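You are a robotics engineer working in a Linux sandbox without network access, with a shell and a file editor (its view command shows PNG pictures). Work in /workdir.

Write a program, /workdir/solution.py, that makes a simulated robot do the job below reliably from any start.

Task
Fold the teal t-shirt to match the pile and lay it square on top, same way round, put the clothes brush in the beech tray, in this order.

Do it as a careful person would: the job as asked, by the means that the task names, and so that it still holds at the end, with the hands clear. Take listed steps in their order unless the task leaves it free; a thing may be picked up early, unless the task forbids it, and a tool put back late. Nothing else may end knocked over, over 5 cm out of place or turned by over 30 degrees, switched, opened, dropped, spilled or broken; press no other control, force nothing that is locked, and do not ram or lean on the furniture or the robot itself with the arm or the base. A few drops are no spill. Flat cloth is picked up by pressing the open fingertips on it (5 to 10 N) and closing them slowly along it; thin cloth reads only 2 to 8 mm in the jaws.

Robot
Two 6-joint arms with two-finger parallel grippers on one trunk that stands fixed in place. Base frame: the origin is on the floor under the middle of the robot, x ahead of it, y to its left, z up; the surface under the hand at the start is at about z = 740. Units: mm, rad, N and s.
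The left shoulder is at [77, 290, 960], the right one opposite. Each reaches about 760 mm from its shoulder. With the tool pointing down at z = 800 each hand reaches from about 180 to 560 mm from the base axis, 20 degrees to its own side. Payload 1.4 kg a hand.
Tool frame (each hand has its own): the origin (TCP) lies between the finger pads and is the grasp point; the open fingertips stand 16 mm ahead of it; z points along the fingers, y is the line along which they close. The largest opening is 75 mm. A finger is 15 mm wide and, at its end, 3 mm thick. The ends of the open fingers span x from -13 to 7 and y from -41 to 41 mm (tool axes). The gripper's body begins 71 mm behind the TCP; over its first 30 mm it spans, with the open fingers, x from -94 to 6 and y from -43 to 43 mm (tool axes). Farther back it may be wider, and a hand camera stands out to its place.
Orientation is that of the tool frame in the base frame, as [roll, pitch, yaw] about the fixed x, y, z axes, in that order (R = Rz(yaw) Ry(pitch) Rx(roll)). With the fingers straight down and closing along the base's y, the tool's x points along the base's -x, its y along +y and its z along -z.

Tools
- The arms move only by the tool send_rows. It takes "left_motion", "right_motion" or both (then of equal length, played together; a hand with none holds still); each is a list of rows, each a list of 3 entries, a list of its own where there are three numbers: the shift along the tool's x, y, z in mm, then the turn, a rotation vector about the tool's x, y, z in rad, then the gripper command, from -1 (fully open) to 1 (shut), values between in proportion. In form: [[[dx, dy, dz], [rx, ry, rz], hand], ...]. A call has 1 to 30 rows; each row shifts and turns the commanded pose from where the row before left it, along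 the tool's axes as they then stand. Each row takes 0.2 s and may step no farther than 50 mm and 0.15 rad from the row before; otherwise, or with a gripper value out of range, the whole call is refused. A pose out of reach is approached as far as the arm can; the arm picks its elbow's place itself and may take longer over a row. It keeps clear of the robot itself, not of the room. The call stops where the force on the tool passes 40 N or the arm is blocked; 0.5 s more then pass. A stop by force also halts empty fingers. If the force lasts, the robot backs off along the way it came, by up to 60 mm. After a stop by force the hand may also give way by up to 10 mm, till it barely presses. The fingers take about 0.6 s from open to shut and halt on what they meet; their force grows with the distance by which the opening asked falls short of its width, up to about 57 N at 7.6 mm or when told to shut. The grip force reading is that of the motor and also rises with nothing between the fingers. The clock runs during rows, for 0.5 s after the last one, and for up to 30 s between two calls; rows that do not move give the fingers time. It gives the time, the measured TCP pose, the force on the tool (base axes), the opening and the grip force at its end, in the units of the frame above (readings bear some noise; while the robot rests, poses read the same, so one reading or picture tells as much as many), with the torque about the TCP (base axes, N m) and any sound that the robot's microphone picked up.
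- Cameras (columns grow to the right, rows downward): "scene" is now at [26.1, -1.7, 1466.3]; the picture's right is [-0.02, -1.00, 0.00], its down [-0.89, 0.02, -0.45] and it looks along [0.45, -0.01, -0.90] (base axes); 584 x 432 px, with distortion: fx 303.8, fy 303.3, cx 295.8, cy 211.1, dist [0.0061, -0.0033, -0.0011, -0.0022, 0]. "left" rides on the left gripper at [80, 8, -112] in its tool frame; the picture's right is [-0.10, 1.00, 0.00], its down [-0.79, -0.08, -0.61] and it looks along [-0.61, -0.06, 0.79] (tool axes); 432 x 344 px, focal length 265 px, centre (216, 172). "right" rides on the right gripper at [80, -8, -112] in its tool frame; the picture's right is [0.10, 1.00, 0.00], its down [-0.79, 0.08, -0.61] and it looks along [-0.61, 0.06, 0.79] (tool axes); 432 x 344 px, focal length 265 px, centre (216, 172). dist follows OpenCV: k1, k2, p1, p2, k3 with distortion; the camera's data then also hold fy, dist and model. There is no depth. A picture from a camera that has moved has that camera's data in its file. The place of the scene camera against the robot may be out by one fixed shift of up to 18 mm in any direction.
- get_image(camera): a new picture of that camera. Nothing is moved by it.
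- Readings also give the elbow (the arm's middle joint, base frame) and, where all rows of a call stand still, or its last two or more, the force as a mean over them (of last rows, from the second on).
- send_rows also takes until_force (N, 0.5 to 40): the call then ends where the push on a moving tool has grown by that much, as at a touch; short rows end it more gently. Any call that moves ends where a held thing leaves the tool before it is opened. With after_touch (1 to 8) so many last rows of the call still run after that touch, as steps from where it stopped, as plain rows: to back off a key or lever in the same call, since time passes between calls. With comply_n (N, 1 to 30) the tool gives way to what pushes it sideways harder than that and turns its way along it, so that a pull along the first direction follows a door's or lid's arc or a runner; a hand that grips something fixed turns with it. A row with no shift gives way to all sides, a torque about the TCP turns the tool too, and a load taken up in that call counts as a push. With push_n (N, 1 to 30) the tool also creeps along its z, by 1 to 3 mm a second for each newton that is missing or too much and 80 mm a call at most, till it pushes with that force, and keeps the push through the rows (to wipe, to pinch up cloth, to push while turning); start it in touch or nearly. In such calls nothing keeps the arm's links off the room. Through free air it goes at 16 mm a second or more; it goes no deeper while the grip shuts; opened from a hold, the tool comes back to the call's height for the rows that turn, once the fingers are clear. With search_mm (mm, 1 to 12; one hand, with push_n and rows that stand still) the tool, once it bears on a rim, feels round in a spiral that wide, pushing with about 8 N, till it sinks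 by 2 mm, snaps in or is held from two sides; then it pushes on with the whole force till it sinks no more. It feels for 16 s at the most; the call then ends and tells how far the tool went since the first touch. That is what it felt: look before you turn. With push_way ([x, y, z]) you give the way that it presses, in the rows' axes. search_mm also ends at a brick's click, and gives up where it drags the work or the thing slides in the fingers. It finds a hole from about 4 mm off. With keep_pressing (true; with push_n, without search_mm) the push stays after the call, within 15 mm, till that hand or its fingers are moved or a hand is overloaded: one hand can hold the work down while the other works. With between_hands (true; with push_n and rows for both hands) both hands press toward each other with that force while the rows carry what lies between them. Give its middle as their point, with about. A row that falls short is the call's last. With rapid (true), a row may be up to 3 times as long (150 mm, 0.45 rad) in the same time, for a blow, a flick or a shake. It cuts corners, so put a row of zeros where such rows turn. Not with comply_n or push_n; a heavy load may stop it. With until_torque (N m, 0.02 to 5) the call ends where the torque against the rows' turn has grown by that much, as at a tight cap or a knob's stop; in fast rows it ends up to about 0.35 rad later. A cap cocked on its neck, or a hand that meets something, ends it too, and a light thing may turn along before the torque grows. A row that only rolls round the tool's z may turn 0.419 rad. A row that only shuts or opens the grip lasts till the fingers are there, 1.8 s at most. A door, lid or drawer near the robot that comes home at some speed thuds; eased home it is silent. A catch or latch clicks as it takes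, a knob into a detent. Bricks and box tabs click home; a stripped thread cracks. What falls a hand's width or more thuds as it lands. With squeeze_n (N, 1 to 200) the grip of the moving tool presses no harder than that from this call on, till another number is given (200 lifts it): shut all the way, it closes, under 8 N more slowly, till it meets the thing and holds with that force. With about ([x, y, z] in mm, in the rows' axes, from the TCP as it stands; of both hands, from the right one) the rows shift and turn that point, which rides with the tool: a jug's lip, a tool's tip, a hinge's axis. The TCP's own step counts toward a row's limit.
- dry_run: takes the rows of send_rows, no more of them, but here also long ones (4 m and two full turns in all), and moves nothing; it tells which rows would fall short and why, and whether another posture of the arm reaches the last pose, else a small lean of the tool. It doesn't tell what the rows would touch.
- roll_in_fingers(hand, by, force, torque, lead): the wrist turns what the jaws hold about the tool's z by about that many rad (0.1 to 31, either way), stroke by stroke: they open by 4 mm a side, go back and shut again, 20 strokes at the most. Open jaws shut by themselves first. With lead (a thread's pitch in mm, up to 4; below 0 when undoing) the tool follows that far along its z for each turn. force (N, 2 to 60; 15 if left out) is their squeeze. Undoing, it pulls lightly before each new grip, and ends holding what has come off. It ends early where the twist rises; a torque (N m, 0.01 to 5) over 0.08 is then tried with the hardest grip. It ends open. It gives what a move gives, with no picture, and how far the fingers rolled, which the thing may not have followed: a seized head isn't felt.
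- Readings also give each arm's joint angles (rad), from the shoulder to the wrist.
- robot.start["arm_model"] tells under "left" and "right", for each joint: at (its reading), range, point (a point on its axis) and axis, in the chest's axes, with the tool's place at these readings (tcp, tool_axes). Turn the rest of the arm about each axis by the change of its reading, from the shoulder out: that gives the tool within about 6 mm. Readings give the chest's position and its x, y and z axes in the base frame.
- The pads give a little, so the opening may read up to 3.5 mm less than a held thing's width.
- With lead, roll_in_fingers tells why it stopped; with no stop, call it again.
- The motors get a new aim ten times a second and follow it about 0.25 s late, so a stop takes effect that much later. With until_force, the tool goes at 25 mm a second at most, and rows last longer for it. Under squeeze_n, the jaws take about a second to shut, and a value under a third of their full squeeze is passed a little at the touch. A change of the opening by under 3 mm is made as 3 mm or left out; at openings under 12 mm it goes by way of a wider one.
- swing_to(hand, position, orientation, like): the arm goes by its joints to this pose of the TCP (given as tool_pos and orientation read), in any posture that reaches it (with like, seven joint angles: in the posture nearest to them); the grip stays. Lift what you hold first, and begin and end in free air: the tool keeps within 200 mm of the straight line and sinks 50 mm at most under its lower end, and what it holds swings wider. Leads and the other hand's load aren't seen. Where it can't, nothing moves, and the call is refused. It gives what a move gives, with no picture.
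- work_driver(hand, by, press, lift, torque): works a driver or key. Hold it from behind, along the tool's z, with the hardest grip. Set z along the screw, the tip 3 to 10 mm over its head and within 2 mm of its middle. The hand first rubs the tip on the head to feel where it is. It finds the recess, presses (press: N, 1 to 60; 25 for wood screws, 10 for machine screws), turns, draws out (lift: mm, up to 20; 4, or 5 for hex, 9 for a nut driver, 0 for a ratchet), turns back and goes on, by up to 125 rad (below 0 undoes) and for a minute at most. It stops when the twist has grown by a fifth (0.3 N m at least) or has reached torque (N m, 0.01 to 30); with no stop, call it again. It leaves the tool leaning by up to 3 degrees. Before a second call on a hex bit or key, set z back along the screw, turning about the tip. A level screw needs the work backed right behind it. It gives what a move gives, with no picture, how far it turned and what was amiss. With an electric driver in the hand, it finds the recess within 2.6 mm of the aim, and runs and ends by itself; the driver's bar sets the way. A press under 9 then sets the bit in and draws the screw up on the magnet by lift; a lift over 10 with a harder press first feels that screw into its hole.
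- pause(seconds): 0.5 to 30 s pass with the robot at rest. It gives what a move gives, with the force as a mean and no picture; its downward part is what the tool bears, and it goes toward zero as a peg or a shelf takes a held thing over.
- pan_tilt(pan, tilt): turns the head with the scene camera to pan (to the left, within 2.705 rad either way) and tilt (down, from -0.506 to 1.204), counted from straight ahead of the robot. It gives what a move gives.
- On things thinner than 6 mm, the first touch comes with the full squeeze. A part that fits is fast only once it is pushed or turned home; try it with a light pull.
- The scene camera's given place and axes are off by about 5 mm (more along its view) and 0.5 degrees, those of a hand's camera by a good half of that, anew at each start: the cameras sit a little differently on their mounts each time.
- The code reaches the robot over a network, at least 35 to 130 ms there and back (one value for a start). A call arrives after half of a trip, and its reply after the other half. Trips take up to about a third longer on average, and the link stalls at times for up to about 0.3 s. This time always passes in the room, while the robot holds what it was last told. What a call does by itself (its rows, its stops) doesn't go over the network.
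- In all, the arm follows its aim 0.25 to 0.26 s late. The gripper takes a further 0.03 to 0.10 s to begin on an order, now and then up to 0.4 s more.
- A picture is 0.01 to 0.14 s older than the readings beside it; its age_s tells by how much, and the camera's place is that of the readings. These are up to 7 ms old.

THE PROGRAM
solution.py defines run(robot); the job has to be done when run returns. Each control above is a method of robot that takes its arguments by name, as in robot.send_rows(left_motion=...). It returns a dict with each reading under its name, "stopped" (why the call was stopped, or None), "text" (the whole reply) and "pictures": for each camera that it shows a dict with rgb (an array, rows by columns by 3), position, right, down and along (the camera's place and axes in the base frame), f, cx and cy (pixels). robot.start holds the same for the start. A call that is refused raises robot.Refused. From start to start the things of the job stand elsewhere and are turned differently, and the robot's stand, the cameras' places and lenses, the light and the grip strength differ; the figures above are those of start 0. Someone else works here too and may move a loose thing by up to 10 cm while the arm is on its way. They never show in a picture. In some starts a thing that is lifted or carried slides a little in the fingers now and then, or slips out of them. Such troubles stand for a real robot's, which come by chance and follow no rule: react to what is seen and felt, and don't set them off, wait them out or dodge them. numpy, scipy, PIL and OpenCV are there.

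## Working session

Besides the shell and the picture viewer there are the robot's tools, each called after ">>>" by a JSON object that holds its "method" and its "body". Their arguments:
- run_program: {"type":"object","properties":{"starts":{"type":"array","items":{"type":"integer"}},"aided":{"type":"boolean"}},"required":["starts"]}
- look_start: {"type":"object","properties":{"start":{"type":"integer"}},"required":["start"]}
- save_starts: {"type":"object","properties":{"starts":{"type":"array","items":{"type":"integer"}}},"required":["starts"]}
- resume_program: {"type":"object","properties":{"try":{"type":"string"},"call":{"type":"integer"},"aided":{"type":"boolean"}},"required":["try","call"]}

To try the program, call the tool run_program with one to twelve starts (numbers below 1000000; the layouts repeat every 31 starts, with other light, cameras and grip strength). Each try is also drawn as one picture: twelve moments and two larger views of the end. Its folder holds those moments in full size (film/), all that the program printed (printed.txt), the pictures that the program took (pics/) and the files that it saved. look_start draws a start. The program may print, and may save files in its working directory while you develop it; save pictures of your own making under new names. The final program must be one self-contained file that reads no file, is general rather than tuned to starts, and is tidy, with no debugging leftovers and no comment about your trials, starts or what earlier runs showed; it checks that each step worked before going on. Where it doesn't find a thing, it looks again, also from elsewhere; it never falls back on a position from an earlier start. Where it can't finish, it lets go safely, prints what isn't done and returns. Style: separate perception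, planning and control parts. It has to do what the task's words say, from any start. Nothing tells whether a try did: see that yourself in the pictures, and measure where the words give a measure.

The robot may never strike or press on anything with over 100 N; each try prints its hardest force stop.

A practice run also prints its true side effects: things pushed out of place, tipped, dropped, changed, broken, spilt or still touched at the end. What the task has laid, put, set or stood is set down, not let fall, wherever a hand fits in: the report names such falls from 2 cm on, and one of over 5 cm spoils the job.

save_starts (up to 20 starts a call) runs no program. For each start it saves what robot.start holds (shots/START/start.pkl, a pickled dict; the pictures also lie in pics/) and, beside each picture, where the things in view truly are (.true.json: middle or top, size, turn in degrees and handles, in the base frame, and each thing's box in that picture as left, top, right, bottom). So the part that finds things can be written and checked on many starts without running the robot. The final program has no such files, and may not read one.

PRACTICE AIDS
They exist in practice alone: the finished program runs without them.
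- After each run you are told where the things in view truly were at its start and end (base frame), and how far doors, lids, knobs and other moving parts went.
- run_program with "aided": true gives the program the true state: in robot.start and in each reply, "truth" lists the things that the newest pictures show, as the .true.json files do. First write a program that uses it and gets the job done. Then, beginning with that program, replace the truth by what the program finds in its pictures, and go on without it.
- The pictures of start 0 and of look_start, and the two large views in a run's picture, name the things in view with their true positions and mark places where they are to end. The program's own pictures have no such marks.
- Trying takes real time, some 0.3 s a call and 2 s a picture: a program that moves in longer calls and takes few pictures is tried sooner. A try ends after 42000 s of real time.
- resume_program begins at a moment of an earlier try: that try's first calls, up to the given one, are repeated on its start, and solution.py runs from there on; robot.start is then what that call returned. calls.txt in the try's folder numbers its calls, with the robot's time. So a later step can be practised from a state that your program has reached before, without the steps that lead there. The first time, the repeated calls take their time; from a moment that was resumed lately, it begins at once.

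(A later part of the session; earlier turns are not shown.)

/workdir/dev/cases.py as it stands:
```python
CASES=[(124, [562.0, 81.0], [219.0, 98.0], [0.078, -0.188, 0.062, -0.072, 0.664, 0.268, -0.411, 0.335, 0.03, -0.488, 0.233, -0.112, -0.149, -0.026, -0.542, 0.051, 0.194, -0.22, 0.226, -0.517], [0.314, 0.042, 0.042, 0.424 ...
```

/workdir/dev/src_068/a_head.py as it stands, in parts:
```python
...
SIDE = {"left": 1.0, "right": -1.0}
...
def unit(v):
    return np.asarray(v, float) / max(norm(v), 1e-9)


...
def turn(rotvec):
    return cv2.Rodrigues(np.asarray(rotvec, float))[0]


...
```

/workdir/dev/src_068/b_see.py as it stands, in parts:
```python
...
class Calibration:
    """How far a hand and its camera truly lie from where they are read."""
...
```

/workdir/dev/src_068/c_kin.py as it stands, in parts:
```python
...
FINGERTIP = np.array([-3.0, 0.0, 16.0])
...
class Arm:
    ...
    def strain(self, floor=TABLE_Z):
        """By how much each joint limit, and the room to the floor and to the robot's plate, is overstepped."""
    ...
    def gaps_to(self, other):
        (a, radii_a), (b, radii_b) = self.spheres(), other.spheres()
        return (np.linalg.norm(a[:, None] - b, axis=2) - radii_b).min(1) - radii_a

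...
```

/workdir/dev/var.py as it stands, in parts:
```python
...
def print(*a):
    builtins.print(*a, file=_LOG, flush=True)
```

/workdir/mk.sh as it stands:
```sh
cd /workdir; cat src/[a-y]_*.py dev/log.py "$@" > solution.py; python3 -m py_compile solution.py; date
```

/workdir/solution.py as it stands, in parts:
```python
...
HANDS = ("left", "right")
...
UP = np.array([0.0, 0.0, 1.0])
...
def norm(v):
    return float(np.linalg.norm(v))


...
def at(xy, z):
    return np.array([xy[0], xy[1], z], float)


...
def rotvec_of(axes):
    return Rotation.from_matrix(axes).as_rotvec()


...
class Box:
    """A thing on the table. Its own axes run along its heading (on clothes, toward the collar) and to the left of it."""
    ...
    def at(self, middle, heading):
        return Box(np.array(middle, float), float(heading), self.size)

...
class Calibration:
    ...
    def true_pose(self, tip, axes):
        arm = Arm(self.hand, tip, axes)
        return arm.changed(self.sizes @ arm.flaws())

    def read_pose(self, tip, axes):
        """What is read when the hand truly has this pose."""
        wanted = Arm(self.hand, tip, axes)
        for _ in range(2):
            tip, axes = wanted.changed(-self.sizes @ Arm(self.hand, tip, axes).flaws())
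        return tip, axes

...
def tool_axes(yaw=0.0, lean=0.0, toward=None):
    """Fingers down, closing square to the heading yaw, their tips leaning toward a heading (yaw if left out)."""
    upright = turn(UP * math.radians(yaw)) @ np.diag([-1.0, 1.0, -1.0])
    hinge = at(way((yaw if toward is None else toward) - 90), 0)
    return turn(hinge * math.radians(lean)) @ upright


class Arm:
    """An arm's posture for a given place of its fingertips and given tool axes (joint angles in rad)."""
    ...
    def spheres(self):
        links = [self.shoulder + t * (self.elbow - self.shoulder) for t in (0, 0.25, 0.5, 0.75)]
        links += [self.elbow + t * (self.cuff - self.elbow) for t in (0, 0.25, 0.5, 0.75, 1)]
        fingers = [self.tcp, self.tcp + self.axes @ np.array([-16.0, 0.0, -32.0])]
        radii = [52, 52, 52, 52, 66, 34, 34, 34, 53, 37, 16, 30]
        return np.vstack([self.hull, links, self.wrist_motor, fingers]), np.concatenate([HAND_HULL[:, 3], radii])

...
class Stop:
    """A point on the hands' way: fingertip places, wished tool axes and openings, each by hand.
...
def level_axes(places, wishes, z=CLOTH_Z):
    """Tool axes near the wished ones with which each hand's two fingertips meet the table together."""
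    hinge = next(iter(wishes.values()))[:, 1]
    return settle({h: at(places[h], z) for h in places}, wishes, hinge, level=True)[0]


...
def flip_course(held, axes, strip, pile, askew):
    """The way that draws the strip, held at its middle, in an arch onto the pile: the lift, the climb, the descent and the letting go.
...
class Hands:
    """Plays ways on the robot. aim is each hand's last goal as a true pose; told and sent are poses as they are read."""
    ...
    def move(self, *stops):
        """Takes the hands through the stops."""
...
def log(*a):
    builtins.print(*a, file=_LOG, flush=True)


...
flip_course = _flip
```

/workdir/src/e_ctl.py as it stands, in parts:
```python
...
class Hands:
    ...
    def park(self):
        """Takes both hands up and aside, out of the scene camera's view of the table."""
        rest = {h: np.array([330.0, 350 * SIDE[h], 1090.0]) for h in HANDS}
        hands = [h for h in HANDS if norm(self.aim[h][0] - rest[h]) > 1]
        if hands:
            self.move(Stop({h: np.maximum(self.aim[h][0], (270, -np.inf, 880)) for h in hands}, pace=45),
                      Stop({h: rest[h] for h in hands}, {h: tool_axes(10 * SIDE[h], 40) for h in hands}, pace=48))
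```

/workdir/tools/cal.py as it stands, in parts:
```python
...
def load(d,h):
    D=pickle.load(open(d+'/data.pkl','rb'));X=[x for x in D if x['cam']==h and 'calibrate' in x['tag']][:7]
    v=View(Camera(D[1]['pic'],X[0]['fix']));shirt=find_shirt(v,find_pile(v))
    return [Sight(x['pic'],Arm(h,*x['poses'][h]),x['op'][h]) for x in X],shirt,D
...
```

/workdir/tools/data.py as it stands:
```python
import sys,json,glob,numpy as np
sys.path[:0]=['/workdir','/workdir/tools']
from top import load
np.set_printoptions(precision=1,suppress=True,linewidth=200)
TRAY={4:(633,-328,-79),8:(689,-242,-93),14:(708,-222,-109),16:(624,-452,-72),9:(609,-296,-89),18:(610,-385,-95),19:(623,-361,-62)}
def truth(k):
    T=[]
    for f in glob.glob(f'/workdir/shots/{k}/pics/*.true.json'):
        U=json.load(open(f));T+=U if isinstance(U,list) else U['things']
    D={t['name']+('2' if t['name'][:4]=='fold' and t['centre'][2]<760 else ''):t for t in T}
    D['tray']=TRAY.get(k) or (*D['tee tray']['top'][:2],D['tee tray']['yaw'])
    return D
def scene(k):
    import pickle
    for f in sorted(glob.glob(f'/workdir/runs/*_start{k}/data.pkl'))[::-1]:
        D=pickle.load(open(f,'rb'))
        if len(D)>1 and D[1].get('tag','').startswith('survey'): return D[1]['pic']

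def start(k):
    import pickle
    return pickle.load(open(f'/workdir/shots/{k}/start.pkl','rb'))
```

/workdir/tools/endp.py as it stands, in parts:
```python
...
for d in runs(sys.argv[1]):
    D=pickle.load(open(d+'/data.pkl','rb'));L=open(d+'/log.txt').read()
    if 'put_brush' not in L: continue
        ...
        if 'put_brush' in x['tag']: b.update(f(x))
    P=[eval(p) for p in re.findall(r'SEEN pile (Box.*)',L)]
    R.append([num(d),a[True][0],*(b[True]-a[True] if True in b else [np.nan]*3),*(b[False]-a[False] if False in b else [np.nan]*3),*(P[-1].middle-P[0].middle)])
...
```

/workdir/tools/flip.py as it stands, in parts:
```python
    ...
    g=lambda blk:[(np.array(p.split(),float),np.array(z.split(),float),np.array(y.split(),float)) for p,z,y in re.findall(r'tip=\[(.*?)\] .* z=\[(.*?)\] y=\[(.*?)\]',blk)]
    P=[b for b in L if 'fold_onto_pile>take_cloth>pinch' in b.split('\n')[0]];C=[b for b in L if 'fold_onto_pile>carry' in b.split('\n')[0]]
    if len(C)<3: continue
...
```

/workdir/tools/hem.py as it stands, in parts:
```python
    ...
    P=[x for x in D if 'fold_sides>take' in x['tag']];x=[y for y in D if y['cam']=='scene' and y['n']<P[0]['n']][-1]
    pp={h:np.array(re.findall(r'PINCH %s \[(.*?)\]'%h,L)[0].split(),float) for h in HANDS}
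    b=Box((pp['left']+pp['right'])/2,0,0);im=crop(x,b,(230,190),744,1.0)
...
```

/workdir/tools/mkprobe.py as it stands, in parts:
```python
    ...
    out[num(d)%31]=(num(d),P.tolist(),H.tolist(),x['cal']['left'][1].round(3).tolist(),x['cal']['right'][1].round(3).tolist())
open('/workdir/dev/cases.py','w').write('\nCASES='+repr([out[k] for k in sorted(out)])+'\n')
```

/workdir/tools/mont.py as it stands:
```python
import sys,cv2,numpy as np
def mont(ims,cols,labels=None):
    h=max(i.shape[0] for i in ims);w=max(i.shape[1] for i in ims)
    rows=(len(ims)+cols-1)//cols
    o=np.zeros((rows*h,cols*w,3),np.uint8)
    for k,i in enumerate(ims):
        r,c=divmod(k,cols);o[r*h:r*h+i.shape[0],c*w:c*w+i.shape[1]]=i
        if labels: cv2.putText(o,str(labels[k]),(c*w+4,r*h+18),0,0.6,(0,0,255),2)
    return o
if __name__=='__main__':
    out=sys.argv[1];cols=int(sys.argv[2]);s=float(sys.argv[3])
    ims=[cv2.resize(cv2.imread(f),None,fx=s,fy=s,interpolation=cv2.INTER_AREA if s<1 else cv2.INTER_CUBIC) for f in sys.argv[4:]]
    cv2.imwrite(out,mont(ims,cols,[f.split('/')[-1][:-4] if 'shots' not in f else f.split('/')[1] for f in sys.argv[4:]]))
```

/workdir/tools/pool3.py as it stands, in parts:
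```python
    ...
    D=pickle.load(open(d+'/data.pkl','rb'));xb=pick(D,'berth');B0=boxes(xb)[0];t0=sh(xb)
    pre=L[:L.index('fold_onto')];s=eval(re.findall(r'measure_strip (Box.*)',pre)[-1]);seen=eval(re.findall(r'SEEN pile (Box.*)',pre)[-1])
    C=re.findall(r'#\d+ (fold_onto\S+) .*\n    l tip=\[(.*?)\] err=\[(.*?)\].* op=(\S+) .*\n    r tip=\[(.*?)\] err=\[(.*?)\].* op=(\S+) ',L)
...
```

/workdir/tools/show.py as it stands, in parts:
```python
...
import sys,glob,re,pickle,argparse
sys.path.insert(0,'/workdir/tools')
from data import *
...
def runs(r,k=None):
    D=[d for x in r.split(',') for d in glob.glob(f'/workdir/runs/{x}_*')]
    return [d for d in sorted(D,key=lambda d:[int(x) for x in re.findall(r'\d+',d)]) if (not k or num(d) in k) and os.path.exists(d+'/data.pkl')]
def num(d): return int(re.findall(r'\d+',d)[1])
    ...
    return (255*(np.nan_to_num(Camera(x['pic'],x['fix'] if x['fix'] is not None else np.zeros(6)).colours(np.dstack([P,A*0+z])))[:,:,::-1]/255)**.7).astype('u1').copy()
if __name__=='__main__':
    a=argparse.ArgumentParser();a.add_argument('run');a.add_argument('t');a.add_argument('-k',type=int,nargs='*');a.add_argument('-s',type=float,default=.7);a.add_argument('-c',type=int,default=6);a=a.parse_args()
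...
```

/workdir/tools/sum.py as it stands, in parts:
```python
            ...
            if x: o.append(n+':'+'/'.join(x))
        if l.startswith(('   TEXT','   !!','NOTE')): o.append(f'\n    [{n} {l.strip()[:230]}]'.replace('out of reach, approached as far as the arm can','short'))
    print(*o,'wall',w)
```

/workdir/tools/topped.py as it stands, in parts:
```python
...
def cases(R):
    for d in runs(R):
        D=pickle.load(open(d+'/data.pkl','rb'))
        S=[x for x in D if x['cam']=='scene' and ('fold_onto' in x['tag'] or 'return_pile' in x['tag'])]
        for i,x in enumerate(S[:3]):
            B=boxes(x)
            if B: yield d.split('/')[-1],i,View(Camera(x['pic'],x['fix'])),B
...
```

```bash
cd /workdir; cat > tools/reflip.py <<'EOF'
"""reflip.py RUNS [starts]: replays the flip's planning from logged calibrations"""
import sys;sys.path.insert(0,'/workdir/tools')
from show import *
import solution
solution.log=lambda *a:None
def case(d):
    D=pickle.load(open(d+'/data.pkl','rb'));L=open(d+'/log.txt').read()
    X=[y for y in D if y['cam']!='scene' and 'fold_onto_pile>take' in y['tag']]
    if not X: return None
    x=X[-1];pre=L[:L.index('fold_onto_pile>take_cloth')]
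    strip=eval(re.findall(r'measure_strip (Box.*)',pre)[-1]);pile=eval(re.findall(r'SEEN pile (Box.*)',pre)[-1])
    P={h:np.array(re.findall(r'PINCH %s \[(.*?)\]'%h,L)[-1].split(),float) for h in HANDS}
    return dict(k=num(d),strip=(strip.middle.tolist(),strip.heading,strip.size),pile=(pile.middle.tolist(),pile.heading,pile.size),P={h:P[h].tolist() for h in HANDS},cal={h:x['cal'][h][1].round(3).tolist() for h in HANDS},poses={h:[np.round(v,5).tolist() for v in x['poses'][h]] for h in HANDS},op=x['op'])
class R:
    start=start(0)
def replay(c,extra=0):
    H=Hands(R());rows=[]
    for h in HANDS:
        H.calibration[h].sizes=np.array(c['cal'][h])
    strip,pile=(Box(np.array(b[0]),b[1],b[2]) for b in (c['strip'],c['pile']))
    P={h:np.array(c['P'][h]) for h in HANDS}
    axes=level_axes(P,{"left": tool_axes(strip.heading - 90, 10), "right": tool_axes(strip.heading - 75, 10)},745)
    held={h:H.calibration[h].true_pose(*map(np.array,c['poses'][h]))[0] for h in HANDS}
    for h in HANDS:
        H.aim[h]=(at(P[h],747),axes[h]);H.told[h]=H.calibration[h].read_pose(*H.aim[h])
    def send(poses):
        rows.extend(poses)
        for h in poses[-1]: H.told[h]=poses[-1][h][:2]
    H.send=send
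    H.move(Stop({h:H.aim[h][0] for h in HANDS},axes,loads={h:5*UP for h in HANDS}));del rows[:-1]
    for part in flip_course(held,axes,strip,pile,0.5-np.clip(c['op']['left']-c['op']['right'],-2,2)+extra): H.move(*part)
    return rows
def pair(r):
    A,B=(Arm(h,*r[h][:2]) for h in HANDS)
    (a,ra),(b,rb)=A.spheres(),B.spheres();G=np.linalg.norm(a[:,None]-b,axis=2)-rb-ra[:,None];i,j=np.unravel_index(G.argmin(),G.shape)
    return G.min(),i,j
def turns(rows): return np.array([[norm(rotvec_of(a[h][1].T@b[h][1])) for h in HANDS] for a,b in zip(rows[:1]+rows,rows)])
if __name__=='__main__':
    ks=[int(k) for k in sys.argv[2:]]
    for d in runs(sys.argv[1],ks):
        c=case(d)
        if not c: continue
        rows=replay(c);T=turns(rows);G=[pair(r) for r in rows]
        if len(ks)==1:
            for r,t,g in zip(rows,T,G):
                A=[Arm(h,*r[h][:2]) for h in HANDS]
                print(r['left'][0].round(),r['right'][0].round(),t.round(2),round(g[0]),g[1],g[2],[np.round([a.stretch/100,a.nod,a.sway,a.roll],2).tolist() for a in A])
        print(c['k'],len(rows),'total turn',T.sum(0).round(2),'max',T.max(0).round(2),'min gap',round(min(G)[0]),min(G)[1:],'span',round(norm(rows[0]['left'][0]-rows[0]['right'][0])))
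EOF
OMP_NUM_THREADS=1 python3 tools/reflip.py 068 1030
```

```text
[350. 206. 730.] [495. 149. 709.] [0. 0.] 26 4 8 [[1.58, -0.7, -0.01, -0.01], [5.03, 0.51, -0.4, 0.56]]
[353. 205. 734.] [498. 151. 717.] [0. 0.] 26 4 8 [[1.58, -0.69, -0.02, -0.01], [5.02, 0.5, -0.4, 0.57]]
[355. 204. 739.] [501. 153. 724.] [0. 0.] 27 4 8 [[1.59, -0.67, -0.02, -0.01], [5.02, 0.49, -0.4, 0.57]]
[358. 203. 743.] [505. 155. 732.] [0. 0.] 28 4 8 [[1.6, -0.66, -0.02, -0.01], [5.01, 0.48, -0.4, 0.57]]
[361. 202. 747.] [508. 156. 739.] [0. 0.] 28 4 8 [[1.61, -0.65, -0.03, -0.02], [5.01, 0.47, -0.4, 0.58]]
[363. 202. 752.] [512. 158. 746.] [0. 0.] 29 4 8 [[1.61, -0.64, -0.03, -0.02], [5.01, 0.46, -0.4, 0.58]]
[366. 201. 756.] [515. 160. 754.] [0. 0.] 28 20 0 [[1.62, -0.63, -0.03, -0.02], [5.01, 0.46, -0.4, 0.58]]
[369. 200. 761.] [518. 161. 761.] [0. 0.] 25 20 0 [[1.63, -0.61, -0.04, -0.02], [5.0, 0.45, -0.41, 0.59]]
[364. 187. 776.] [515. 147. 777.] [0. 0.] 25 20 0 [[1.66, -0.51, 0.0, -0.06], [4.92, 0.44, -0.4, 0.58]]
[360. 173. 791.] [511. 133. 791.] [0. 0.] 25 20 0 [[1.72, -0.41, 0.05, -0.11], [4.81, 0.4, -0.4, 0.57]]
[356. 159. 804.] [507. 118. 804.] [0. 0.] 25 20 0 [[1.79, -0.32, 0.09, -0.15], [4.69, 0.37, -0.4, 0.56]]
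[351. 144. 816.] [503. 103. 816.] [0.1 0. ] 25 20 0 [[1.93, -0.19, 0.03, -0.16], [4.61, 0.38, -0.4, 0.56]]
[346. 129. 827.] [499.  87. 826.] [0.1 0. ] 24 20 0 [[2.07, -0.09, -0.0, -0.18], [4.53, 0.39, -0.41, 0.55]]
[341. 113. 835.] [494.  71. 834.] [0.1 0. ] 24 20 0 [[2.28, 0.04, 0.05, -0.17], [4.35, 0.31, -0.38, 0.55]]
[336.  97. 841.] [490.  53. 840.] [0.1 0. ] 26 4 8 [[2.41, 0.1, 0.03, -0.18], [4.21, 0.29, -0.36, 0.53]]
[331.  80. 846.] [485.  35. 845.] [0.1 0.1] 25 18 17 [[2.65, 0.23, 0.05, -0.22], [4.01, 0.21, -0.29, 0.52]]
[325.  61. 851.] [480.  16. 850.] [0.1 0. ] 24 18 17 [[2.82, 0.3, 0.05, -0.33], [3.88, 0.2, -0.26, 0.5]]
[323.  52. 853.] [477.   7. 852.] [0.1 0.1] 25 18 17 [[2.84, 0.29, 0.05, -0.27], [3.91, 0.27, -0.22, 0.49]]
[320.  43. 855.] [474.  -3. 855.] [0.1 0.1] 23 18 17 [[2.86, 0.28, 0.1, -0.21], [3.98, 0.36, -0.2, 0.47]]
[318.  34. 857.] [471. -13. 857.] [0.1 0. ] 23 18 17 [[2.96, 0.32, 0.15, -0.19], [3.96, 0.39, -0.17, 0.45]]
[315.  25. 859.] [468. -23. 859.] [0.1 0. ] 25 4 0 [[3.05, 0.35, 0.21, -0.16], [3.95, 0.41, -0.13, 0.42]]
[314.  22. 860.] [467. -27. 860.] [0.1 0. ] 25 4 0 [[3.16, 0.42, 0.2, -0.27], [3.95, 0.43, -0.08, 0.41]]
[313.  18. 862.] [466. -31. 861.] [0.1 0. ] 25 18 17 [[3.24, 0.47, 0.2, -0.38], [4.03, 0.5, -0.07, 0.39]]
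[312.  15. 863.] [465. -35. 862.] [0.1 0. ] 25 18 17 [[3.32, 0.52, 0.22, -0.51], [4.1, 0.56, -0.07, 0.36]]
[310.  12. 864.] [464. -39. 863.] [0.1 0. ] 25 18 17 [[3.41, 0.58, 0.26, -0.63], [4.16, 0.62, -0.07, 0.34]]
[309.   9. 865.] [463. -42. 864.] [0.1 0. ] 25 18 17 [[3.53, 0.66, 0.32, -0.76], [4.18, 0.65, -0.08, 0.33]]
[308.   3. 866.] [462. -47. 865.] [0.1 0.1] 25 18 17 [[3.35, 0.53, 0.22, -0.69], [3.9, 0.46, -0.05, 0.35]]
[307.  -2. 867.] [461. -51. 866.] [0.1 0.1] 25 18 17 [[3.3, 0.48, 0.18, -0.64], [3.6, 0.27, -0.06, 0.38]]
[306.  -7. 868.] [460. -56. 866.] [0.1 0.1] 25 18 17 [[3.3, 0.46, 0.15, -0.59], [3.36, 0.12, -0.09, 0.41]]
[304. -13. 868.] [459. -60. 867.] [0.1 0.1] 25 18 17 [[3.31, 0.45, 0.13, -0.54], [3.16, -0.0, -0.13, 0.43]]
[303. -19. 870.] [457. -67. 870.] [0.  0.1] 25 18 17 [[3.32, 0.44, 0.13, -0.57], [3.35, 0.16, -0.11, 0.41]]
[301. -24. 873.] [455. -73. 873.] [0.  0.1] 25 18 17 [[3.36, 0.45, 0.16, -0.6], [3.6, 0.36, -0.1, 0.38]]
[300. -27. 874.] [454. -76. 874.] [0.  0.1] 23 18 17 [[3.42, 0.49, 0.2, -0.62], [3.75, 0.47, -0.12, 0.37]]
[300. -30. 875.] [453. -80. 876.] [0.  0.1] 25 4 0 [[3.49, 0.52, 0.24, -0.64], [3.89, 0.57, -0.14, 0.36]]
[295. -47. 882.] [448. -98. 883.] [0.1 0. ] 25 18 17 [[3.63, 0.57, 0.33, -0.66], [3.74, 0.53, -0.15, 0.31]]
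[291. -64. 890.] [ 444. -115.  890.] [0.1 0.1] 25 18 17 [[3.82, 0.64, 0.45, -0.69], [3.55, 0.47, -0.17, 0.3]]
[290. -69. 891.] [ 443. -120.  891.] [0.1 0. ] 25 18 17 [[3.75, 0.59, 0.42, -0.7], [3.46, 0.43, -0.14, 0.3]]
[288. -74. 893.] [ 442. -124.  893.] [0.1 0.1] 25 18 17 [[3.66, 0.52, 0.37, -0.71], [3.25, 0.31, -0.1, 0.3]]
[287. -79. 894.] [ 441. -128.  894.] [0.  0.1] 25 18 17 [[3.63, 0.49, 0.36, -0.73], [3.09, 0.22, -0.08, 0.31]]
[286. -83. 896.] [ 440. -133.  895.] [0.  0.1] 25 18 17 [[3.63, 0.47, 0.36, -0.74], [2.96, 0.16, -0.08, 0.31]]
[285. -88. 898.] [ 438. -137.  897.] [0. 0.] 25 18 17 [[3.66, 0.48, 0.37, -0.75], [2.95, 0.16, -0.08, 0.3]]
[284. -92. 899.] [ 437. -142.  898.] [0. 0.] 25 18 17 [[3.69, 0.49, 0.39, -0.75], [2.93, 0.17, -0.08, 0.3]]
[283. -97. 900.] [ 436. -146.  900.] [0. 0.] 25 18 17 [[3.72, 0.49, 0.4, -0.76], [2.92, 0.17, -0.07, 0.29]]
[ 281. -101.  902.] [ 435. -151.  901.] [0. 0.] 25 18 17 [[3.75, 0.5, 0.42, -0.76], [2.9, 0.18, -0.07, 0.28]]
[ 280. -106.  903.] [ 433. -156.  903.] [0. 0.] 24 18 17 [[3.81, 0.52, 0.44, -0.77], [2.92, 0.21, -0.08, 0.27]]
[ 279. -111.  905.] [ 432. -161.  904.] [0. 0.] 24 18 17 [[3.86, 0.54, 0.47, -0.77], [2.95, 0.24, -0.09, 0.25]]
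[ 278. -115.  907.] [ 430. -165.  906.] [0. 0.] 24 18 17 [[3.92, 0.56, 0.49, -0.77], [2.97, 0.27, -0.1, 0.24]]
[ 276. -120.  908.] [ 429. -170.  908.] [0. 0.] 25 18 17 [[3.98, 0.59, 0.51, -0.78], [3.0, 0.3, -0.1, 0.23]]
[ 275. -124.  909.] [ 428. -175.  908.] [0. 0.] 25 18 17 [[4.02, 0.6, 0.53, -0.78], [2.97, 0.3, -0.1, 0.22]]
[ 274. -129.  910.] [ 427. -179.  909.] [0. 0.] 25 18 17 [[4.07, 0.62, 0.54, -0.79], [2.95, 0.3, -0.09, 0.21]]
[ 273. -133.  911.] [ 425. -184.  910.] [0. 0.] 25 18 17 [[4.11, 0.64, 0.55, -0.79], [2.92, 0.3, -0.08, 0.2]]
[ 272. -138.  912.] [ 424. -189.  911.] [0. 0.] 25 18 17 [[4.16, 0.65, 0.57, -0.79], [2.9, 0.29, -0.08, 0.19]]
[ 270. -142.  911.] [ 423. -193.  910.] [0. 0.] 25 18 17 [[4.2, 0.67, 0.57, -0.8], [2.88, 0.29, -0.06, 0.18]]
[ 269. -146.  910.] [ 422. -197.  910.] [0. 0.] 25 18 17 [[4.25, 0.69, 0.57, -0.8], [2.87, 0.3, -0.05, 0.17]]
[ 268. -150.  910.] [ 420. -202.  909.] [0. 0.] 25 18 17 [[4.29, 0.71, 0.56, -0.81], [2.85, 0.3, -0.03, 0.16]]
[ 267. -155.  909.] [ 419. -206.  908.] [0. 0.] 25 18 16 [[4.33, 0.72, 0.56, -0.81], [2.84, 0.3, -0.01, 0.15]]
[ 266. -159.  906.] [ 418. -210.  905.] [0. 0.] 25 18 17 [[4.36, 0.73, 0.54, -0.82], [2.83, 0.3, 0.0, 0.14]]
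[ 264. -163.  903.] [ 417. -214.  903.] [0. 0.] 25 18 17 [[4.39, 0.74, 0.52, -0.83], [2.83, 0.31, 0.02, 0.13]]
[ 263. -167.  900.] [ 416. -218.  900.] [0. 0.] 25 18 17 [[4.41, 0.74, 0.5, -0.85], [2.83, 0.32, 0.04, 0.11]]
[ 262. -171.  897.] [ 414. -222.  897.] [0. 0.] 25 18 17 [[4.44, 0.75, 0.47, -0.86], [2.84, 0.33, 0.05, 0.1]]
[ 261. -174.  894.] [ 413. -226.  894.] [0. 0.] 25 18 16 [[4.51, 0.79, 0.46, -0.86], [2.88, 0.36, 0.05, 0.08]]
[ 260. -177.  891.] [ 412. -230.  891.] [0. 0.] 25 18 16 [[4.58, 0.84, 0.46, -0.87], [2.93, 0.4, 0.05, 0.06]]
[ 259. -181.  887.] [ 411. -234.  888.] [0. 0.] 25 18 16 [[4.66, 0.89, 0.45, -0.88], [2.98, 0.43, 0.05, 0.04]]
[ 257. -184.  884.] [ 410. -238.  885.] [0. 0.] 25 4 0 [[4.73, 0.94, 0.44, -0.88], [3.03, 0.46, 0.05, 0.02]]
[ 256. -187.  881.] [ 409. -241.  881.] [0. 0.] 26 18 16 [[4.74, 0.93, 0.41, -0.87], [3.01, 0.45, 0.08, 0.01]]
[ 255. -190.  878.] [ 408. -244.  878.] [0. 0.] 26 18 16 [[4.74, 0.92, 0.37, -0.86], [2.99, 0.44, 0.1, 0.01]]
[ 254. -194.  874.] [ 407. -247.  875.] [0. 0.] 26 18 16 [[4.75, 0.91, 0.33, -0.86], [2.97, 0.44, 0.13, 0.0]]
[ 253. -197.  871.] [ 406. -250.  872.] [0. 0.] 26 18 17 [[4.75, 0.91, 0.3, -0.85], [2.96, 0.43, 0.16, -0.0]]
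[ 253. -199.  868.] [ 406. -252.  869.] [0.1 0.1] 25 18 17 [[4.68, 0.83, 0.23, -0.83], [2.84, 0.36, 0.25, -0.01]]
[ 252. -202.  865.] [ 406. -254.  866.] [0.1 0.1] 25 18 17 [[4.64, 0.78, 0.16, -0.8], [2.68, 0.26, 0.34, -0.01]]
[ 251. -204.  862.] [ 405. -256.  863.] [0.  0.1] 25 18 17 [[4.64, 0.77, 0.11, -0.78], [2.53, 0.16, 0.41, -0.01]]
[ 250. -206.  859.] [ 405. -258.  860.] [0.  0.1] 25 18 17 [[4.67, 0.79, 0.08, -0.76], [2.4, 0.07, 0.46, 0.0]]
[ 250. -209.  856.] [ 405. -260.  856.] [0.  0.1] 25 18 17 [[4.72, 0.81, 0.05, -0.74], [2.28, -0.02, 0.5, 0.01]]
[ 249. -211.  853.] [ 404. -263.  853.] [0.1 0. ] 25 18 17 [[4.77, 0.83, -0.0, -0.7], [2.17, -0.11, 0.51, 0.03]]
[ 248. -214.  849.] [ 404. -265.  849.] [0.1 0. ] 25 18 17 [[4.83, 0.87, -0.05, -0.66], [2.06, -0.19, 0.52, 0.04]]
[ 247. -216.  846.] [ 404. -268.  845.] [0.1 0. ] 25 18 17 [[4.89, 0.92, -0.09, -0.63], [1.96, -0.27, 0.52, 0.06]]
[ 246. -219.  842.] [ 403. -271.  841.] [0.1 0. ] 25 18 17 [[4.95, 0.97, -0.12, -0.59], [1.86, -0.35, 0.5, 0.07]]
[ 245. -222.  837.] [ 402. -274.  836.] [0.1 0. ] 26 18 17 [[4.99, 0.98, -0.2, -0.53], [1.89, -0.32, 0.46, 0.04]]
[ 244. -226.  832.] [ 401. -277.  831.] [0.1 0. ] 25 4 7 [[4.97, 0.93, -0.28, -0.48], [1.92, -0.29, 0.43, 0.02]]
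[ 243. -230.  827.] [ 400. -281.  826.] [0.1 0.1] 27 4 7 [[4.87, 0.79, -0.38, -0.43], [1.95, -0.26, 0.39, -0.01]]
[ 242. -235.  819.] [ 398. -286.  818.] [0.1 0.1] 25 4 7 [[4.8, 0.68, -0.44, -0.43], [1.92, -0.28, 0.34, -0.03]]
[ 241. -240.  811.] [ 397. -290.  810.] [0.1 0.1] 29 4 7 [[4.57, 0.41, -0.52, -0.47], [1.9, -0.3, 0.26, -0.05]]
[ 239. -248.  794.] [ 395. -299.  794.] [0.1 0. ] 30 4 7 [[4.72, 0.5, -0.5, -0.45], [1.91, -0.34, 0.32, -0.09]]
[ 239. -248.  795.] [ 395. -299.  794.] [0. 0.] 30 4 7 [[4.72, 0.5, -0.5, -0.45], [1.92, -0.33, 0.32, -0.09]]
[ 239. -248.  796.] [ 395. -299.  795.] [0. 0.] 30 4 7 [[4.72, 0.5, -0.5, -0.45], [1.92, -0.33, 0.32, -0.09]]
[ 239. -248.  796.] [ 395. -299.  796.] [0. 0.] 30 4 7 [[4.72, 0.5, -0.5, -0.45], [1.92, -0.33, 0.32, -0.09]]
[ 236. -249.  804.] [ 397. -301.  803.] [0. 0.] 29 4 7 [[4.78, 0.58, -0.5, -0.44], [1.96, -0.28, 0.31, -0.09]]
[ 233. -249.  812.] [ 399. -303.  810.] [0. 0.] 29 4 7 [[4.85, 0.66, -0.5, -0.43], [2.0, -0.24, 0.31, -0.1]]
[ 230. -249.  820.] [ 401. -305.  818.] [0. 0.] 29 4 7 [[4.92, 0.74, -0.51, -0.42], [2.04, -0.2, 0.3, -0.1]]
[ 227. -250.  827.] [ 403. -307.  825.] [0. 0.] 30 4 7 [[4.98, 0.83, -0.5, -0.42], [2.09, -0.15, 0.29, -0.1]]
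[ 225. -241.  847.] [ 409. -301.  845.] [0.1 0. ] 25 18 17 [[4.88, 0.8, -0.43, -0.46], [2.2, -0.07, 0.24, -0.08]]
[ 222. -233.  866.] [ 416. -295.  864.] [0.1 0.1] 25 18 17 [[4.65, 0.65, -0.36, -0.52], [2.34, 0.02, 0.17, -0.07]]
1030 92 total turn [4.  3.1] max [0.1 0.1] min gap 23 (np.int64(18), np.int64(17)) span 157
```

```bash
cd /workdir; grep -l dry_run dev/*.py; ls tools; for d in runs/04[4-9]* runs/05[3-7]* runs/06[5-8]*; do grep -B3 TEXT $d/log.txt 2>/dev/null | grep -E "^#|TEXT" | paste - - | awk -v d=$d '{print d, $2, $0}' | sed -E 's/#[0-9]+ .*TEXT//; s/out of reach, approached as far as the arm can//' | cut -c1-200 | head -3; done
```

```text
dev/e24.py
dev/e35.py
dev/e8.py
arch.py
arch2.py
arch3.py
arch4.py
berth.py
cal.py
calall.py
close.py
data.py
drag.py
ed.py
endp.py
fake.py
fake_more.py
fitc.py
fitg.py
fitg2.py
flip.py
flipseq.py
follow.py
ftray.py
gap.py
hem.py
hold.py
hover.py
lay.py
lg.sh
mkprobe.py
mont.py
neat.py
park.py
patseq.py
pics.py
plan_all.py
pool.py
pool2.py
pool3.py
pool4.py
raw.py
reflip.py
rep.py
res.py
scenes.py
seen.sh
seq.py
shirtplan.py
show.py
skim.py
steps.py
sum.py
sun.py
sun2.py
tab.py
top.py
topfit.py
topped.py
touch.py
waist.py
wid.py
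runs/047_start40 fetch_pile  ['stopped in row 4 (left hand): the held thing left the tool; the commanded pose is now the measured one']
runs/047_start40 fetch_pile  ['stopped in row 5 (left hand): the held thing left the tool; the commanded pose is now the measured one']
runs/047_start40 return_pile>push_pile  ["right hand : row 4 (row 4: the arm would meet the robot's body; short by 3.0 mm and 0.017 rad)"]
runs/047_start41 return_pile>push_pile  ["right hand : row 5 (row 5: the arm would meet the robot's body; short by 9.0 mm and 0.017 rad)"]
runs/047_start41 return_pile>push_pile  ["right hand : row 1 (row 1: the arm would meet the robot's body; short by 7.0 mm and 0.052 rad)"]
runs/047_start41 return_pile>push_pile  ["right hand : row 1 (row 1: the arm would meet the robot's body; short by 12.0 mm and 0.017 rad)"]
runs/047_start5 fetch_pile  ['stopped in row 1 (left hand): the held thing left the tool; the commanded pose is now the measured one']
runs/053_start233 survey>shift_brush  ['stopped in row 9 (left hand): the held thing left the tool; the commanded pose is now the measured one']
runs/056_start233 survey>shift_brush  ['stopped in row 9 (left hand): the held thing left the tool; the commanded pose is now the measured one']
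runs/057_start218 return_pile>push_pile  ['stopped in row 4 (right hand): the force on the tool passed its limit at 40 N (the readings are from after the stop); the commanded pose is now the measured 
runs/057_start283 fold_sides>take_cloth>pinch  ['left hand : row 12 (row 12: the arm would meet the other arm; short by 3.0 mm and 0.0 rad)']
runs/057_start283 fold_sides>carry_cloth  ["left hand : row 11 (row 11: the arm can't take that pose from this posture; short by 9.0 mm and 0.035 rad)"]
runs/057_start283 give_up>set_down  ['right hand : row 13 (row 13: the arm would meet the other arm; short by 19.0 mm and 0.0 rad)']
runs/057_start291 put_brush_in_tray>shift_brush  ['stopped in row 6 (right hand): the held thing left the tool; the commanded pose is now the measured one']
runs/066_start0 t=16.7  ['right hand : row 23 (row 23: the arm is stretched; short by 11.0 mm and 0.07 rad)']
runs/066_start0 t=17.6  ['right hand : row 1 (row 1: the arm is stretched; short by 31.0 mm and 0.07 rad)']
runs/066_start0 t=18.4  ['right hand : row 1 (row 1: the arm is stretched; short by 5.0 mm and 0.035 rad)']
runs/067_start283 fold_sides>take_cloth>pinch  ['left hand : row 5 (row 5: the arm would meet the other arm; short by 4.0 mm and 0.017 rad)']
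runs/067_start283 fold_sides>take_cloth>pinch  ['left hand : row 1 (row 1: the arm would meet the other arm; short by 10.0 mm and 0.035 rad)']
runs/067_start283 fold_sides>take_cloth>pinch  ['left hand : row 1 (row 1: the arm would meet the other arm; short by 17.0 mm and 0.035 rad)']
runs/068_start1030 fold_onto_pile>carry_cloth  ['left hand : row 1 (row 1: the arm would meet the other arm; short by 2.0 mm and 0.105 rad)']
runs/068_start1030 fold_onto_pile>carry_cloth  ['left hand : row 1 (row 1: the arm would meet the other arm; short by 3.0 mm and 0.105 rad)']
runs/068_start1030 fold_onto_pile>carry_cloth  ['left hand : row 1 (row 1: the arm would meet the other arm; short by 5.0 mm and 0.105 rad)']
```

```bash
cd /workdir; cat > tools/mkprobe2.py <<'EOF'
import sys;sys.path.insert(0,'/workdir/tools')
from reflip import *
from multiprocessing import Pool
def one(d):
    c=case(d)
    return c and (c,replay(c))
if __name__=='__main__':
    out=[o for o in Pool(2).map(one,runs('044,047,048,049,053,056,057,068')) if o]
    pickle.dump(out,open('/workdir/dev/flips.pkl','wb'))
    for c,rows in out: print(c['k'],turns(rows).sum(0).round(1).tolist(),round(norm(rows[20]['left'][0]-rows[20]['right'][0])),end=' | ')
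EOF
time OMP_NUM_THREADS=1 python3 tools/mkprobe2.py; sed -n 1,40p dev/e24.py | cut -c1-200
```

```text
2 [4.5, 3.3] 158 | 3 [3.8, 2.9] 160 | 5 [4.9, 3.0] 161 | 7 [4.2, 3.6] 154 | 11 [3.2, 2.4] 169 | 13 [4.1, 3.3] 144 | 14 [3.4, 2.5] 159 | 42 [3.1, 3.1] 151 | 45 [5.0, 3.2] 158 | 93 [3.9, 3.4] 144 | 124 [4.6, 3.4] 152 | 155 [4.7, 3.6] 153 | 5 [2.4, 2.1] 162 | 11 [2.4, 2.5] 163 | 14 [3.5, 2.8] 168 | 37 [4.2, 2.9] 159 | 39 [4.1, 3.2] 161 | 40 [3.9, 2.9] 161 | 41 [4.8, 3.6] 158 | 46 [4.9, 4.1] 149 | 47 [2.7, 2.4] 179 | 48 [3.4, 2.9] 171 | 50 [3.4, 3.3] 162 | 124 [4.1, 3.1] 152 | 11 [3.2, 3.1] 174 | 40 [4.3, 3.0] 173 | 47 [3.0, 2.6] 173 | 63 [4.3, 2.9] 159 | 64 [4.5, 3.1] 165 | 65 [4.6, 3.8] 141 | 66 [4.2, 2.8] 158 | 69 [4.6, 3.6] 157 | 72 [2.6, 1.9] 152 | 74 [4.4, 3.5] 161 | 75 [3.9, 3.2] 164 | 80 [4.9, 3.4] 166 | 11 [3.3, 3.3] 172 | 65 [2.8, 2.7] 159 | 73 [2.3, 2.2] 185 | 78 [2.8, 2.1] 171 | 81 [2.5, 2.3] 165 | 96 [4.2, 3.0] 154 | 97 [3.0, 3.2] 170 | 103 [3.4, 3.1] 157 | 104 [2.8, 2.4] 174 | 135 [2.3, 2.0] 176 | 166 [2.2, 1.8] 172 | 186 [3.7, 3.1] 164 | 218 [3.6, 2.7] 175 | 220 [3.1, 2.4] 158 | 221 [3.5, 3.0] 161 | 223 [3.3, 2.7] 153 | 225 [2.6, 2.8] 173 | 227 [2.5, 1.6] 162 | 228 [2.7, 2.5] 162 | 229 [3.1, 2.8] 153 | 231 [3.4, 3.2] 161 | 233 [2.3, 1.8] 169 | 234 [3.8, 2.8] 163 | 236 [3.4, 2.5] 162 | 233 [3.2, 3.1] 172 | 249 [3.2, 2.4] 155 | 250 [3.3, 3.1] 171 | 252 [6.1, 4.1] 159 | 254 [4.3, 3.3] 153 | 256 [3.2, 3.4] 173 | 258 [2.1, 1.4] 167 | 260 [3.7, 3.1] 158 | 264 [3.4, 2.3] 171 | 267 [2.7, 2.4] 156 | 218 [3.7, 2.6] 169 | 280 [3.8, 2.6] 169 | 284 [3.6, 3.2] 173 | 288 [3.2, 2.8] 162 | 291 [2.6, 2.0] 162 | 292 [3.1, 2.9] 155 | 297 [4.0, 2.8] 158 | 297 [4.0, 3.0] 165 | 1024 [3.2, 2.8] 176 | 1030 [4.0, 3.1] 160 | 1034 [3.2, 3.2] 176 | 1068 [3.9, 2.9] 171 | 1090 [3.9, 2.7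] 157 | 1096 [2.7, 2.7] 158 | 1116 [2.7, 2.5] 163 | 1120 [3.8, 3.1] 165 | 1128 [3.6, 3.2] 153 | 1163 [2.4, 2.1] 170 | 1164 [3.1, 2.7] 160 | 

def run(robot):
    job = Job(robot)
    c = job.hands
    c.park()

    def dry(h, poses):
        tip0, ax0 = c.sent[h]
        rows = []
        for tip, ax in poses:
            rows.append([(ax0.T @ (tip - ax @ FINGERTIP - tip0) + FINGERTIP).tolist(), rotvec_of(ax0.T @ ax).tolist(), -0.5])
            tip0, ax0 = tip, ax
        return robot.dry_run(**{h + "_motion": rows})["text"]

    def limit(h, y, ax, mode):
        lo, hi = 160.0, 288.0
        for _ in range(5):
            x = (lo + hi) / 2
            P = [(320, y, 880), (x, y, 880), (x, y, 830), (x, y, 790), (x, y, 745)] if mode == 0 else [(320, y, 880), (320, y, 745), (x, y, 745)]
            t = dry(h, [(np.array(p, float), ax) for p in P])
            if "short by" in t:
                lo = x
            else:
                hi = x
        return hi

    ax = tool_axes(-96, -10)
    c.move(Stop({"right": np.array([320., -340, 880])}, {"right": ax}, 56))
    log(dry("right", [(np.array([200., -340, 880]), ax), (np.array([200., -340, 745]), ax)]))
    log(dry("right", [(np.array([300., -340, 745]), ax)]))
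    for y in (-300, -345, -390):
        for yaw in (-115, -100, -85, -70, -55):
            log("right", y, yaw, [limit("right", y, tool_axes(yaw, -10), m) for m in (0, 1)])
    for lean in (0, -22):
        log("right lean", lean, [limit("right", -345, tool_axes(yaw, lean), 0) for yaw in (-100, -85, -70)])
    c.park()
    c.move(Stop({"left": np.array([320., -60, 880])}, {"left": tool_axes(-75, 25)}, 0))
    for yaw, lean in ((-75, 25), (-75, 40), (-100, 32), (-60, 32)):
        log("left", yaw, lean, [limit("left", -60, tool_axes(yaw, lean), m) for m in (0, 1)])
real	1m48.188s
user	3m21.403s
sys	0m1.340s
```

```bash
cd /workdir; cat > tools/mkprobe3.py <<'EOF'
import sys;sys.path.insert(0,'/workdir/tools')
from reflip import *
F=pickle.load(open('/workdir/dev/flips.pkl','rb'));rng=np.random.default_rng(int(sys.argv[1]));out=[]
def arms(P,u,s): return [Arm(h,P[h][0]-SIDE[h]*u*s/2,P[h][1]) for h in HANDS]
while len(out)<int(sys.argv[2]):
    c,rows=F[rng.integers(len(F))];r=rows[rng.integers(6,len(rows))]
    sd=rng.choice([0,.1,.2,.35])
    P={h:(r[h][0]+rng.normal(0,8,3)+(0,0,10),turn(rng.normal(0,sd,3))@r[h][1]) for h in HANDS}
    A,B=arms(P,UP,0);(a,ra),(b,rb)=A.spheres(),B.spheres();G=np.linalg.norm(a[:,None]-b,axis=2)-rb-ra[:,None]
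    W=np.exp(-(G-G.min())/15);u=unit(((b[None]-a[:,None])/np.linalg.norm(a[:,None]-b,axis=2)[...,None]*W[...,None]).sum((0,1)))
    u=unit(u+.5*unit(P['right'][0]-P['left'][0]))
    S=np.arange(-60,140,4.);g=np.array([A.gaps_to(B).min() for A,B in (arms(P,u,s) for s in S)])
    if g[-1]<55 or g.min()>0: continue
    s0=S[np.where(g<52)[0][-1]];s1=s0-81
    if any(x.strain(700).max()>.03 for s in (s0,s0-30,s0-60) for x in arms(P,u,s)): continue
    out.append([np.round(np.concatenate([P[h][0]-SIDE[h]*u*s0/2,rotvec_of(P[h][1])]),3).tolist() for h in HANDS]+[u.round(3).tolist()])
open('/workdir/dev/cases.py','w').write('\nCASES='+repr(out)+'\n')
EOF
cat > dev/e36.py <<'EOF'

def rows_of(poses):
    return [[(R.T@(q-S@FINGERTIP-p)+FINGERTIP).tolist(),rotvec_of(R.T@S).tolist(),0.9] for (p,R),(q,S) in zip(poses,poses[1:])]
def run(robot):
    hands=Hands(robot);hands.park();hands.move(Stop({h:hands.aim[h][0]+(0,0,-5) for h in HANDS},opening=3,rows=4));out=[]
    for l,r,u in CASES:
        M={}
        for h,p in zip(HANDS,(l,r)):
            p=np.array(p);R=turn(p[3:])
            M[h+'_motion']=rows_of([hands.sent[h],(p[:3]+(0,SIDE[h]*70,0),R)]+[(p[:3]+SIDE[h]*np.array(u)*1.5*i,R) for i in range(28)])
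        try: out.append((l,r,u,robot.dry_run(**M)['text']))
        except robot.Refused as e: out.append((l,r,u,'REFUSED '+str(e)))
    pickle.dump(out,open('probe.pkl','wb'))
    for o in out[:6]: print(o[3][:400])
EOF
time OMP_NUM_THREADS=1 python3 tools/mkprobe3.py 0 40; sh mk.sh dev/cases.py dev/e36.py
```

```text
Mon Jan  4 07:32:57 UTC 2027
real	0m1.123s
user	0m1.050s
sys	0m0.053s
```

>>> {"method": "run_program", "body": {"starts": [0], "aided": true}}

```text
start 0: the program ran to its end; ended at 8 s after 42 calls; force stops 0; side effects: none; picture: runs/069_start0/film.png
truly, at the start (base frame, mm): teal t-shirt middle [384.0, 37.0, 747.0], its own corners (two of the hem, then the upper outer ends) [[220.0, 198.0, 742.0], [202.0, -86.0, 742.0], [418.0, -202.0, 743.0], [496.0, 262.0, 743.0]], the middle of its top edge [573.0, 9.0, 746.0], 67% lying open; clothes brush middle [303.0, 333.0, 756.0], turned 114.0 degrees; tee tray top [519.0, -367.0, 745.0], turned -95.0 degrees; folded teal t-shirt middle [306.0, -395.0, 771.0], turned -91.0 degrees; folded teal t-shirt middle [303.0, -392.0, 750.0], turned -93.0 degrees
truly, at the end (base frame, mm): teal t-shirt middle [384.0, 37.0, 747.0], its own corners (two of the hem, then the upper outer ends) [[220.0, 198.0, 742.0], [202.0, -86.0, 742.0], [418.0, -202.0, 743.0], [496.0, 262.0, 743.0]], the middle of its top edge [573.0, 9.0, 746.0], 67% lying open; clothes brush middle [303.0, 333.0, 756.0], turned 114.0 degrees; tee tray top [519.0, -367.0, 745.0], turned -95.0 degrees; folded teal t-shirt middle [306.0, -395.0, 771.0], turned -91.0 degrees; folded teal t-shirt middle [303.0, -392.0, 750.0], turned -93.0 degrees; beech tray middle [519.0, -367.0, 752.0], turned -95.0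 degrees; wheel knob middle [420.0, 530.0, 749.0], turned -90.0 degrees; yellow slider middle [422.0, 602.0, 757.0], turned -102.0 degrees
every row is in reach
every row is in reach
every row is in reach
every row is in reach
every row is in reach
every row is in reach
```

```bash
cd /workdir; cat > tools/probe.py <<'EOF'
import sys;sys.path.insert(0,'/workdir/tools')
from reflip import *
def conf(o,i): return {h:(np.array(p[:3])+SIDE[h]*np.array(o[2])*1.5*i,turn(p[3:])) for h,p in zip(HANDS,o)}
if __name__=='__main__':
  for o in pickle.load(open(sys.argv[1]+'/probe.pkl','rb'))[:40]:
    print([round(pair(conf(o,i))[0]) for i in (0,9,18,27)],[int(x) for x in pair(conf(o,20))[1:]],re.sub(r'row [\d, ]+ \(','(',o[3])[:190].replace('\n',' / '))
EOF
python3 tools/probe.py runs/069_start0
```

```text
[49, 27, 7, -10] [18, 17] every row is in reach
[51, 32, 11, -12] [18, 16] every row is in reach
[52, 28, 7, -12] [18, 17] every row is in reach
[51, 26, 2, -21] [18, 17] every row is in reach
[49, 25, 3, -18] [18, 17] every row is in reach
[48, 22, -4, -27] [4, 8] every row is in reach
[51, 30, 10, -6] [18, 17] every row is in reach
[52, 26, 1, -24] [18, 17] every row is in reach
[52, 28, 6, -9] [20, 0] every row is in reach
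[51, 27, 4, -13] [20, 0] every row is in reach
[48, 22, -3, -28] [18, 17] every row is in reach
[52, 27, 3, -12] [5, 1] every row is in reach
[49, 24, 0, -24] [18, 17] every row is in reach
[49, 24, -1, -26] [18, 17] every row is in reach
[52, 44, 25, 7] [18, 15] every row is in reach
[49, 25, 6, -11] [4, 0] every row is in reach
[51, 30, 11, -7] [4, 17] every row is in reach
[49, 26, 1, -26] [18, 18] every row is in reach
[49, 24, 0, -23] [18, 17] every row is in reach
[52, 28, 4, -18] [18, 17] every row is in reach
[51, 29, 12, -10] [4, 18] every row is in reach
[50, 33, 10, -17] [4, 7] every row is in reach
[50, 30, 6, -18] [18, 17] every row is in reach
[52, 29, 7, -18] [18, 17] every row is in reach
[52, 48, 40, 24] [4, 0] every row is in reach
[50, 25, 2, -19] [18, 17] every row is in reach
[51, 38, 34, 17] [4, 0] every row is in reach
[52, 26, 3, -13] [18, 3] every row is in reach
[51, 31, 9, -11] [18, 16] every row is in reach
[49, 24, -1, -27] [18, 17] every row is in reach
[52, 29, 9, -4] [20, 0] every row is in reach
[48, 23, 1, -11] [4, 18] every row is in reach
[49, 25, 5, -10] [4, 8] every row is in reach
[50, 28, 1, -25] [18, 8] left hand would fall short: (row 26: the arm can't take that pose from this posture; short by 3.0 mm and 0.0 rad; no clear posture reaches the last pose from here; it does with the tool turn
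[50, 23, -2, -24] [20, 0] every row is in reach
[50, 33, 13, -14] [4, 7] every row is in reach
[49, 30, 4, -20] [18, 3] every row is in reach
[51, 30, 10, -6] [18, 17] every row is in reach
[50, 26, 8, -5] [4, 1] every row is in reach
[51, 26, 5, -3] [4, 0] every row is in reach
```

```bash
cd /workdir; ls -d runs/059* runs/06[0-4]*; for d in runs/059*; do tail -12 $d/solution.py | cut -c1-200; head -c 1200 $d/printed.txt; done
```

```text
runs/059_start0
        t,a=hands.calibration['left'].read_pose(at(P,737),ax);a=settle({'left':t},{'left':a},None,730)[0]['left']
        low=Arm('left',t,a).braced(6.5*UP)
        res=[]
        for yaw,lean,tw in ((15,35,80),(15,45,80),(15,55,80),(15,45,60),(15,45,100)):
            w=at(H+(43,-24),790);b=settle({'right':w},{'right':tool_axes(yaw,lean,tw)})[0]['right']
            w,b=hands.calibration['right'].read_pose(w,b)
            R=[hands.sent['right']]*3+[(w+(0,-120,30),b)]+[(w+(0,y,0),b) for y in range(-20,101,5)]
            Lp=[hands.sent['left'],(t+60*UP,a)]+[low]*(len(R)-2)
            txt=robot.dry_run(left_motion=rows_of(Lp),right_motion=rows_of(R))['text']
            m=re.findall(r'\(row (\d+): ([^;]*)',txt)
            res.append(','.join(f"{(int(n)-4)*5-20}{'' if 'other arm' in why else ' '+why[-12:]}" for n,why in m) or 'free')
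        print(k,k%31,res)
124 0 ['50', '95', 'free', '70', '100']
280 1 ['70', 'free', 'free', '90', 'free']
250 2 ['40', '85', 'free', '70', 'free']
220 3 ['55', '100', 'free', '55', '65']
283 4 ['5', '40', '95', '45', '75']
284 5 ['40', '85', 'free', '75', 'free']
254 6 ['45', '80', 'free', '55', '60']
69 7 ['35', '75', 'free', '65', 'free']
256 8 ['75', '100', 'free', '60', '95']
288 9 ['100', 'free', 'free', 'free', 'free']
258 10 ['20', '55', '95', '35', '60']
228 11 ['35', '75', 'free', '40', '50']
291 12 ['45', '85', 'free', '75', 'free']
292 13 ['40', '85', 'free', '80', 'free']
231 14 ['45', '75', 'free', '65', '95']
46 15 ['100', 'free', 'free', 'free', 'free']
264 16 ['65', '100', 'free', '75', '70']
234 17 ['70', 'free', 'free', '90', 'free']
297 18 ['free', 'free', 'free', 'free', 'free']
267 19 ['90', 'free', 'free', 'free', '80']ls: cannot access 'runs/06[0-4]*': No such file or directory
```

```bash
cd /workdir; cat > tools/mk1030.py <<'EOF'
import sys;sys.path.insert(0,'/workdir/tools')
from reflip import *
F=pickle.load(open('/workdir/dev/flips.pkl','rb'))
c,rows=next(f for f in F if f[0]['k']==1030)
exec(open('/workdir/dev/cases.py').read());out=CASES[:16]
cal={h:Calibration(h) for h in HANDS}
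r={}
for h,p,z,y in (('left',(314,-2,869),(.5,.06,-.86),(.26,.94,.22)),('right',(461,-43,866),(.54,.08,-.84),(-.34,.93,-.12))):
    cal[h].sizes=np.array(c['cal'][h]);z=unit(z);y=unit(y-z*(z@y));r[h]=cal[h].read_pose(np.array(p,float),np.array([np.cross(y,z),y,z]).T)
A,B=(Arm(h,*r[h]) for h in HANDS);(a,ra),(b,rb)=A.spheres(),B.spheres();G=np.linalg.norm(a[:,None]-b,axis=2)-rb-ra[:,None]
for k in np.argsort(G.ravel())[:8]: print(np.unravel_index(k,G.shape),G.ravel()[k].round())
for r in [r]+rows[18:41]:
    u=unit(r['right'][0]-r['left'][0])
    out.append([np.round(np.concatenate([r[h][0]-SIDE[h]*u*15,rotvec_of(r[h][1])]),3).tolist() for h in HANDS]+[u.round(3).tolist()])
open('/workdir/dev/cases.py','w').write('\nCASES='+repr(out)+'\n')
EOF
python3 tools/mk1030.py; sed -i 's/\*1.5\*i/*2.5*i/' dev/e36.py tools/probe.py; sed -i '$d' dev/e36.py; sh mk.sh dev/cases.py dev/e36.py
```

```text
(np.int64(18), np.int64(17)) 3.0
(np.int64(18), np.int64(16)) 8.0
(np.int64(4), np.int64(6)) 14.0
(np.int64(4), np.int64(0)) 14.0
(np.int64(17), np.int64(17)) 24.0
(np.int64(5), np.int64(6)) 25.0
(np.int64(20), np.int64(0)) 25.0
(np.int64(17), np.int64(16)) 26.0
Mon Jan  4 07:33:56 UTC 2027
```

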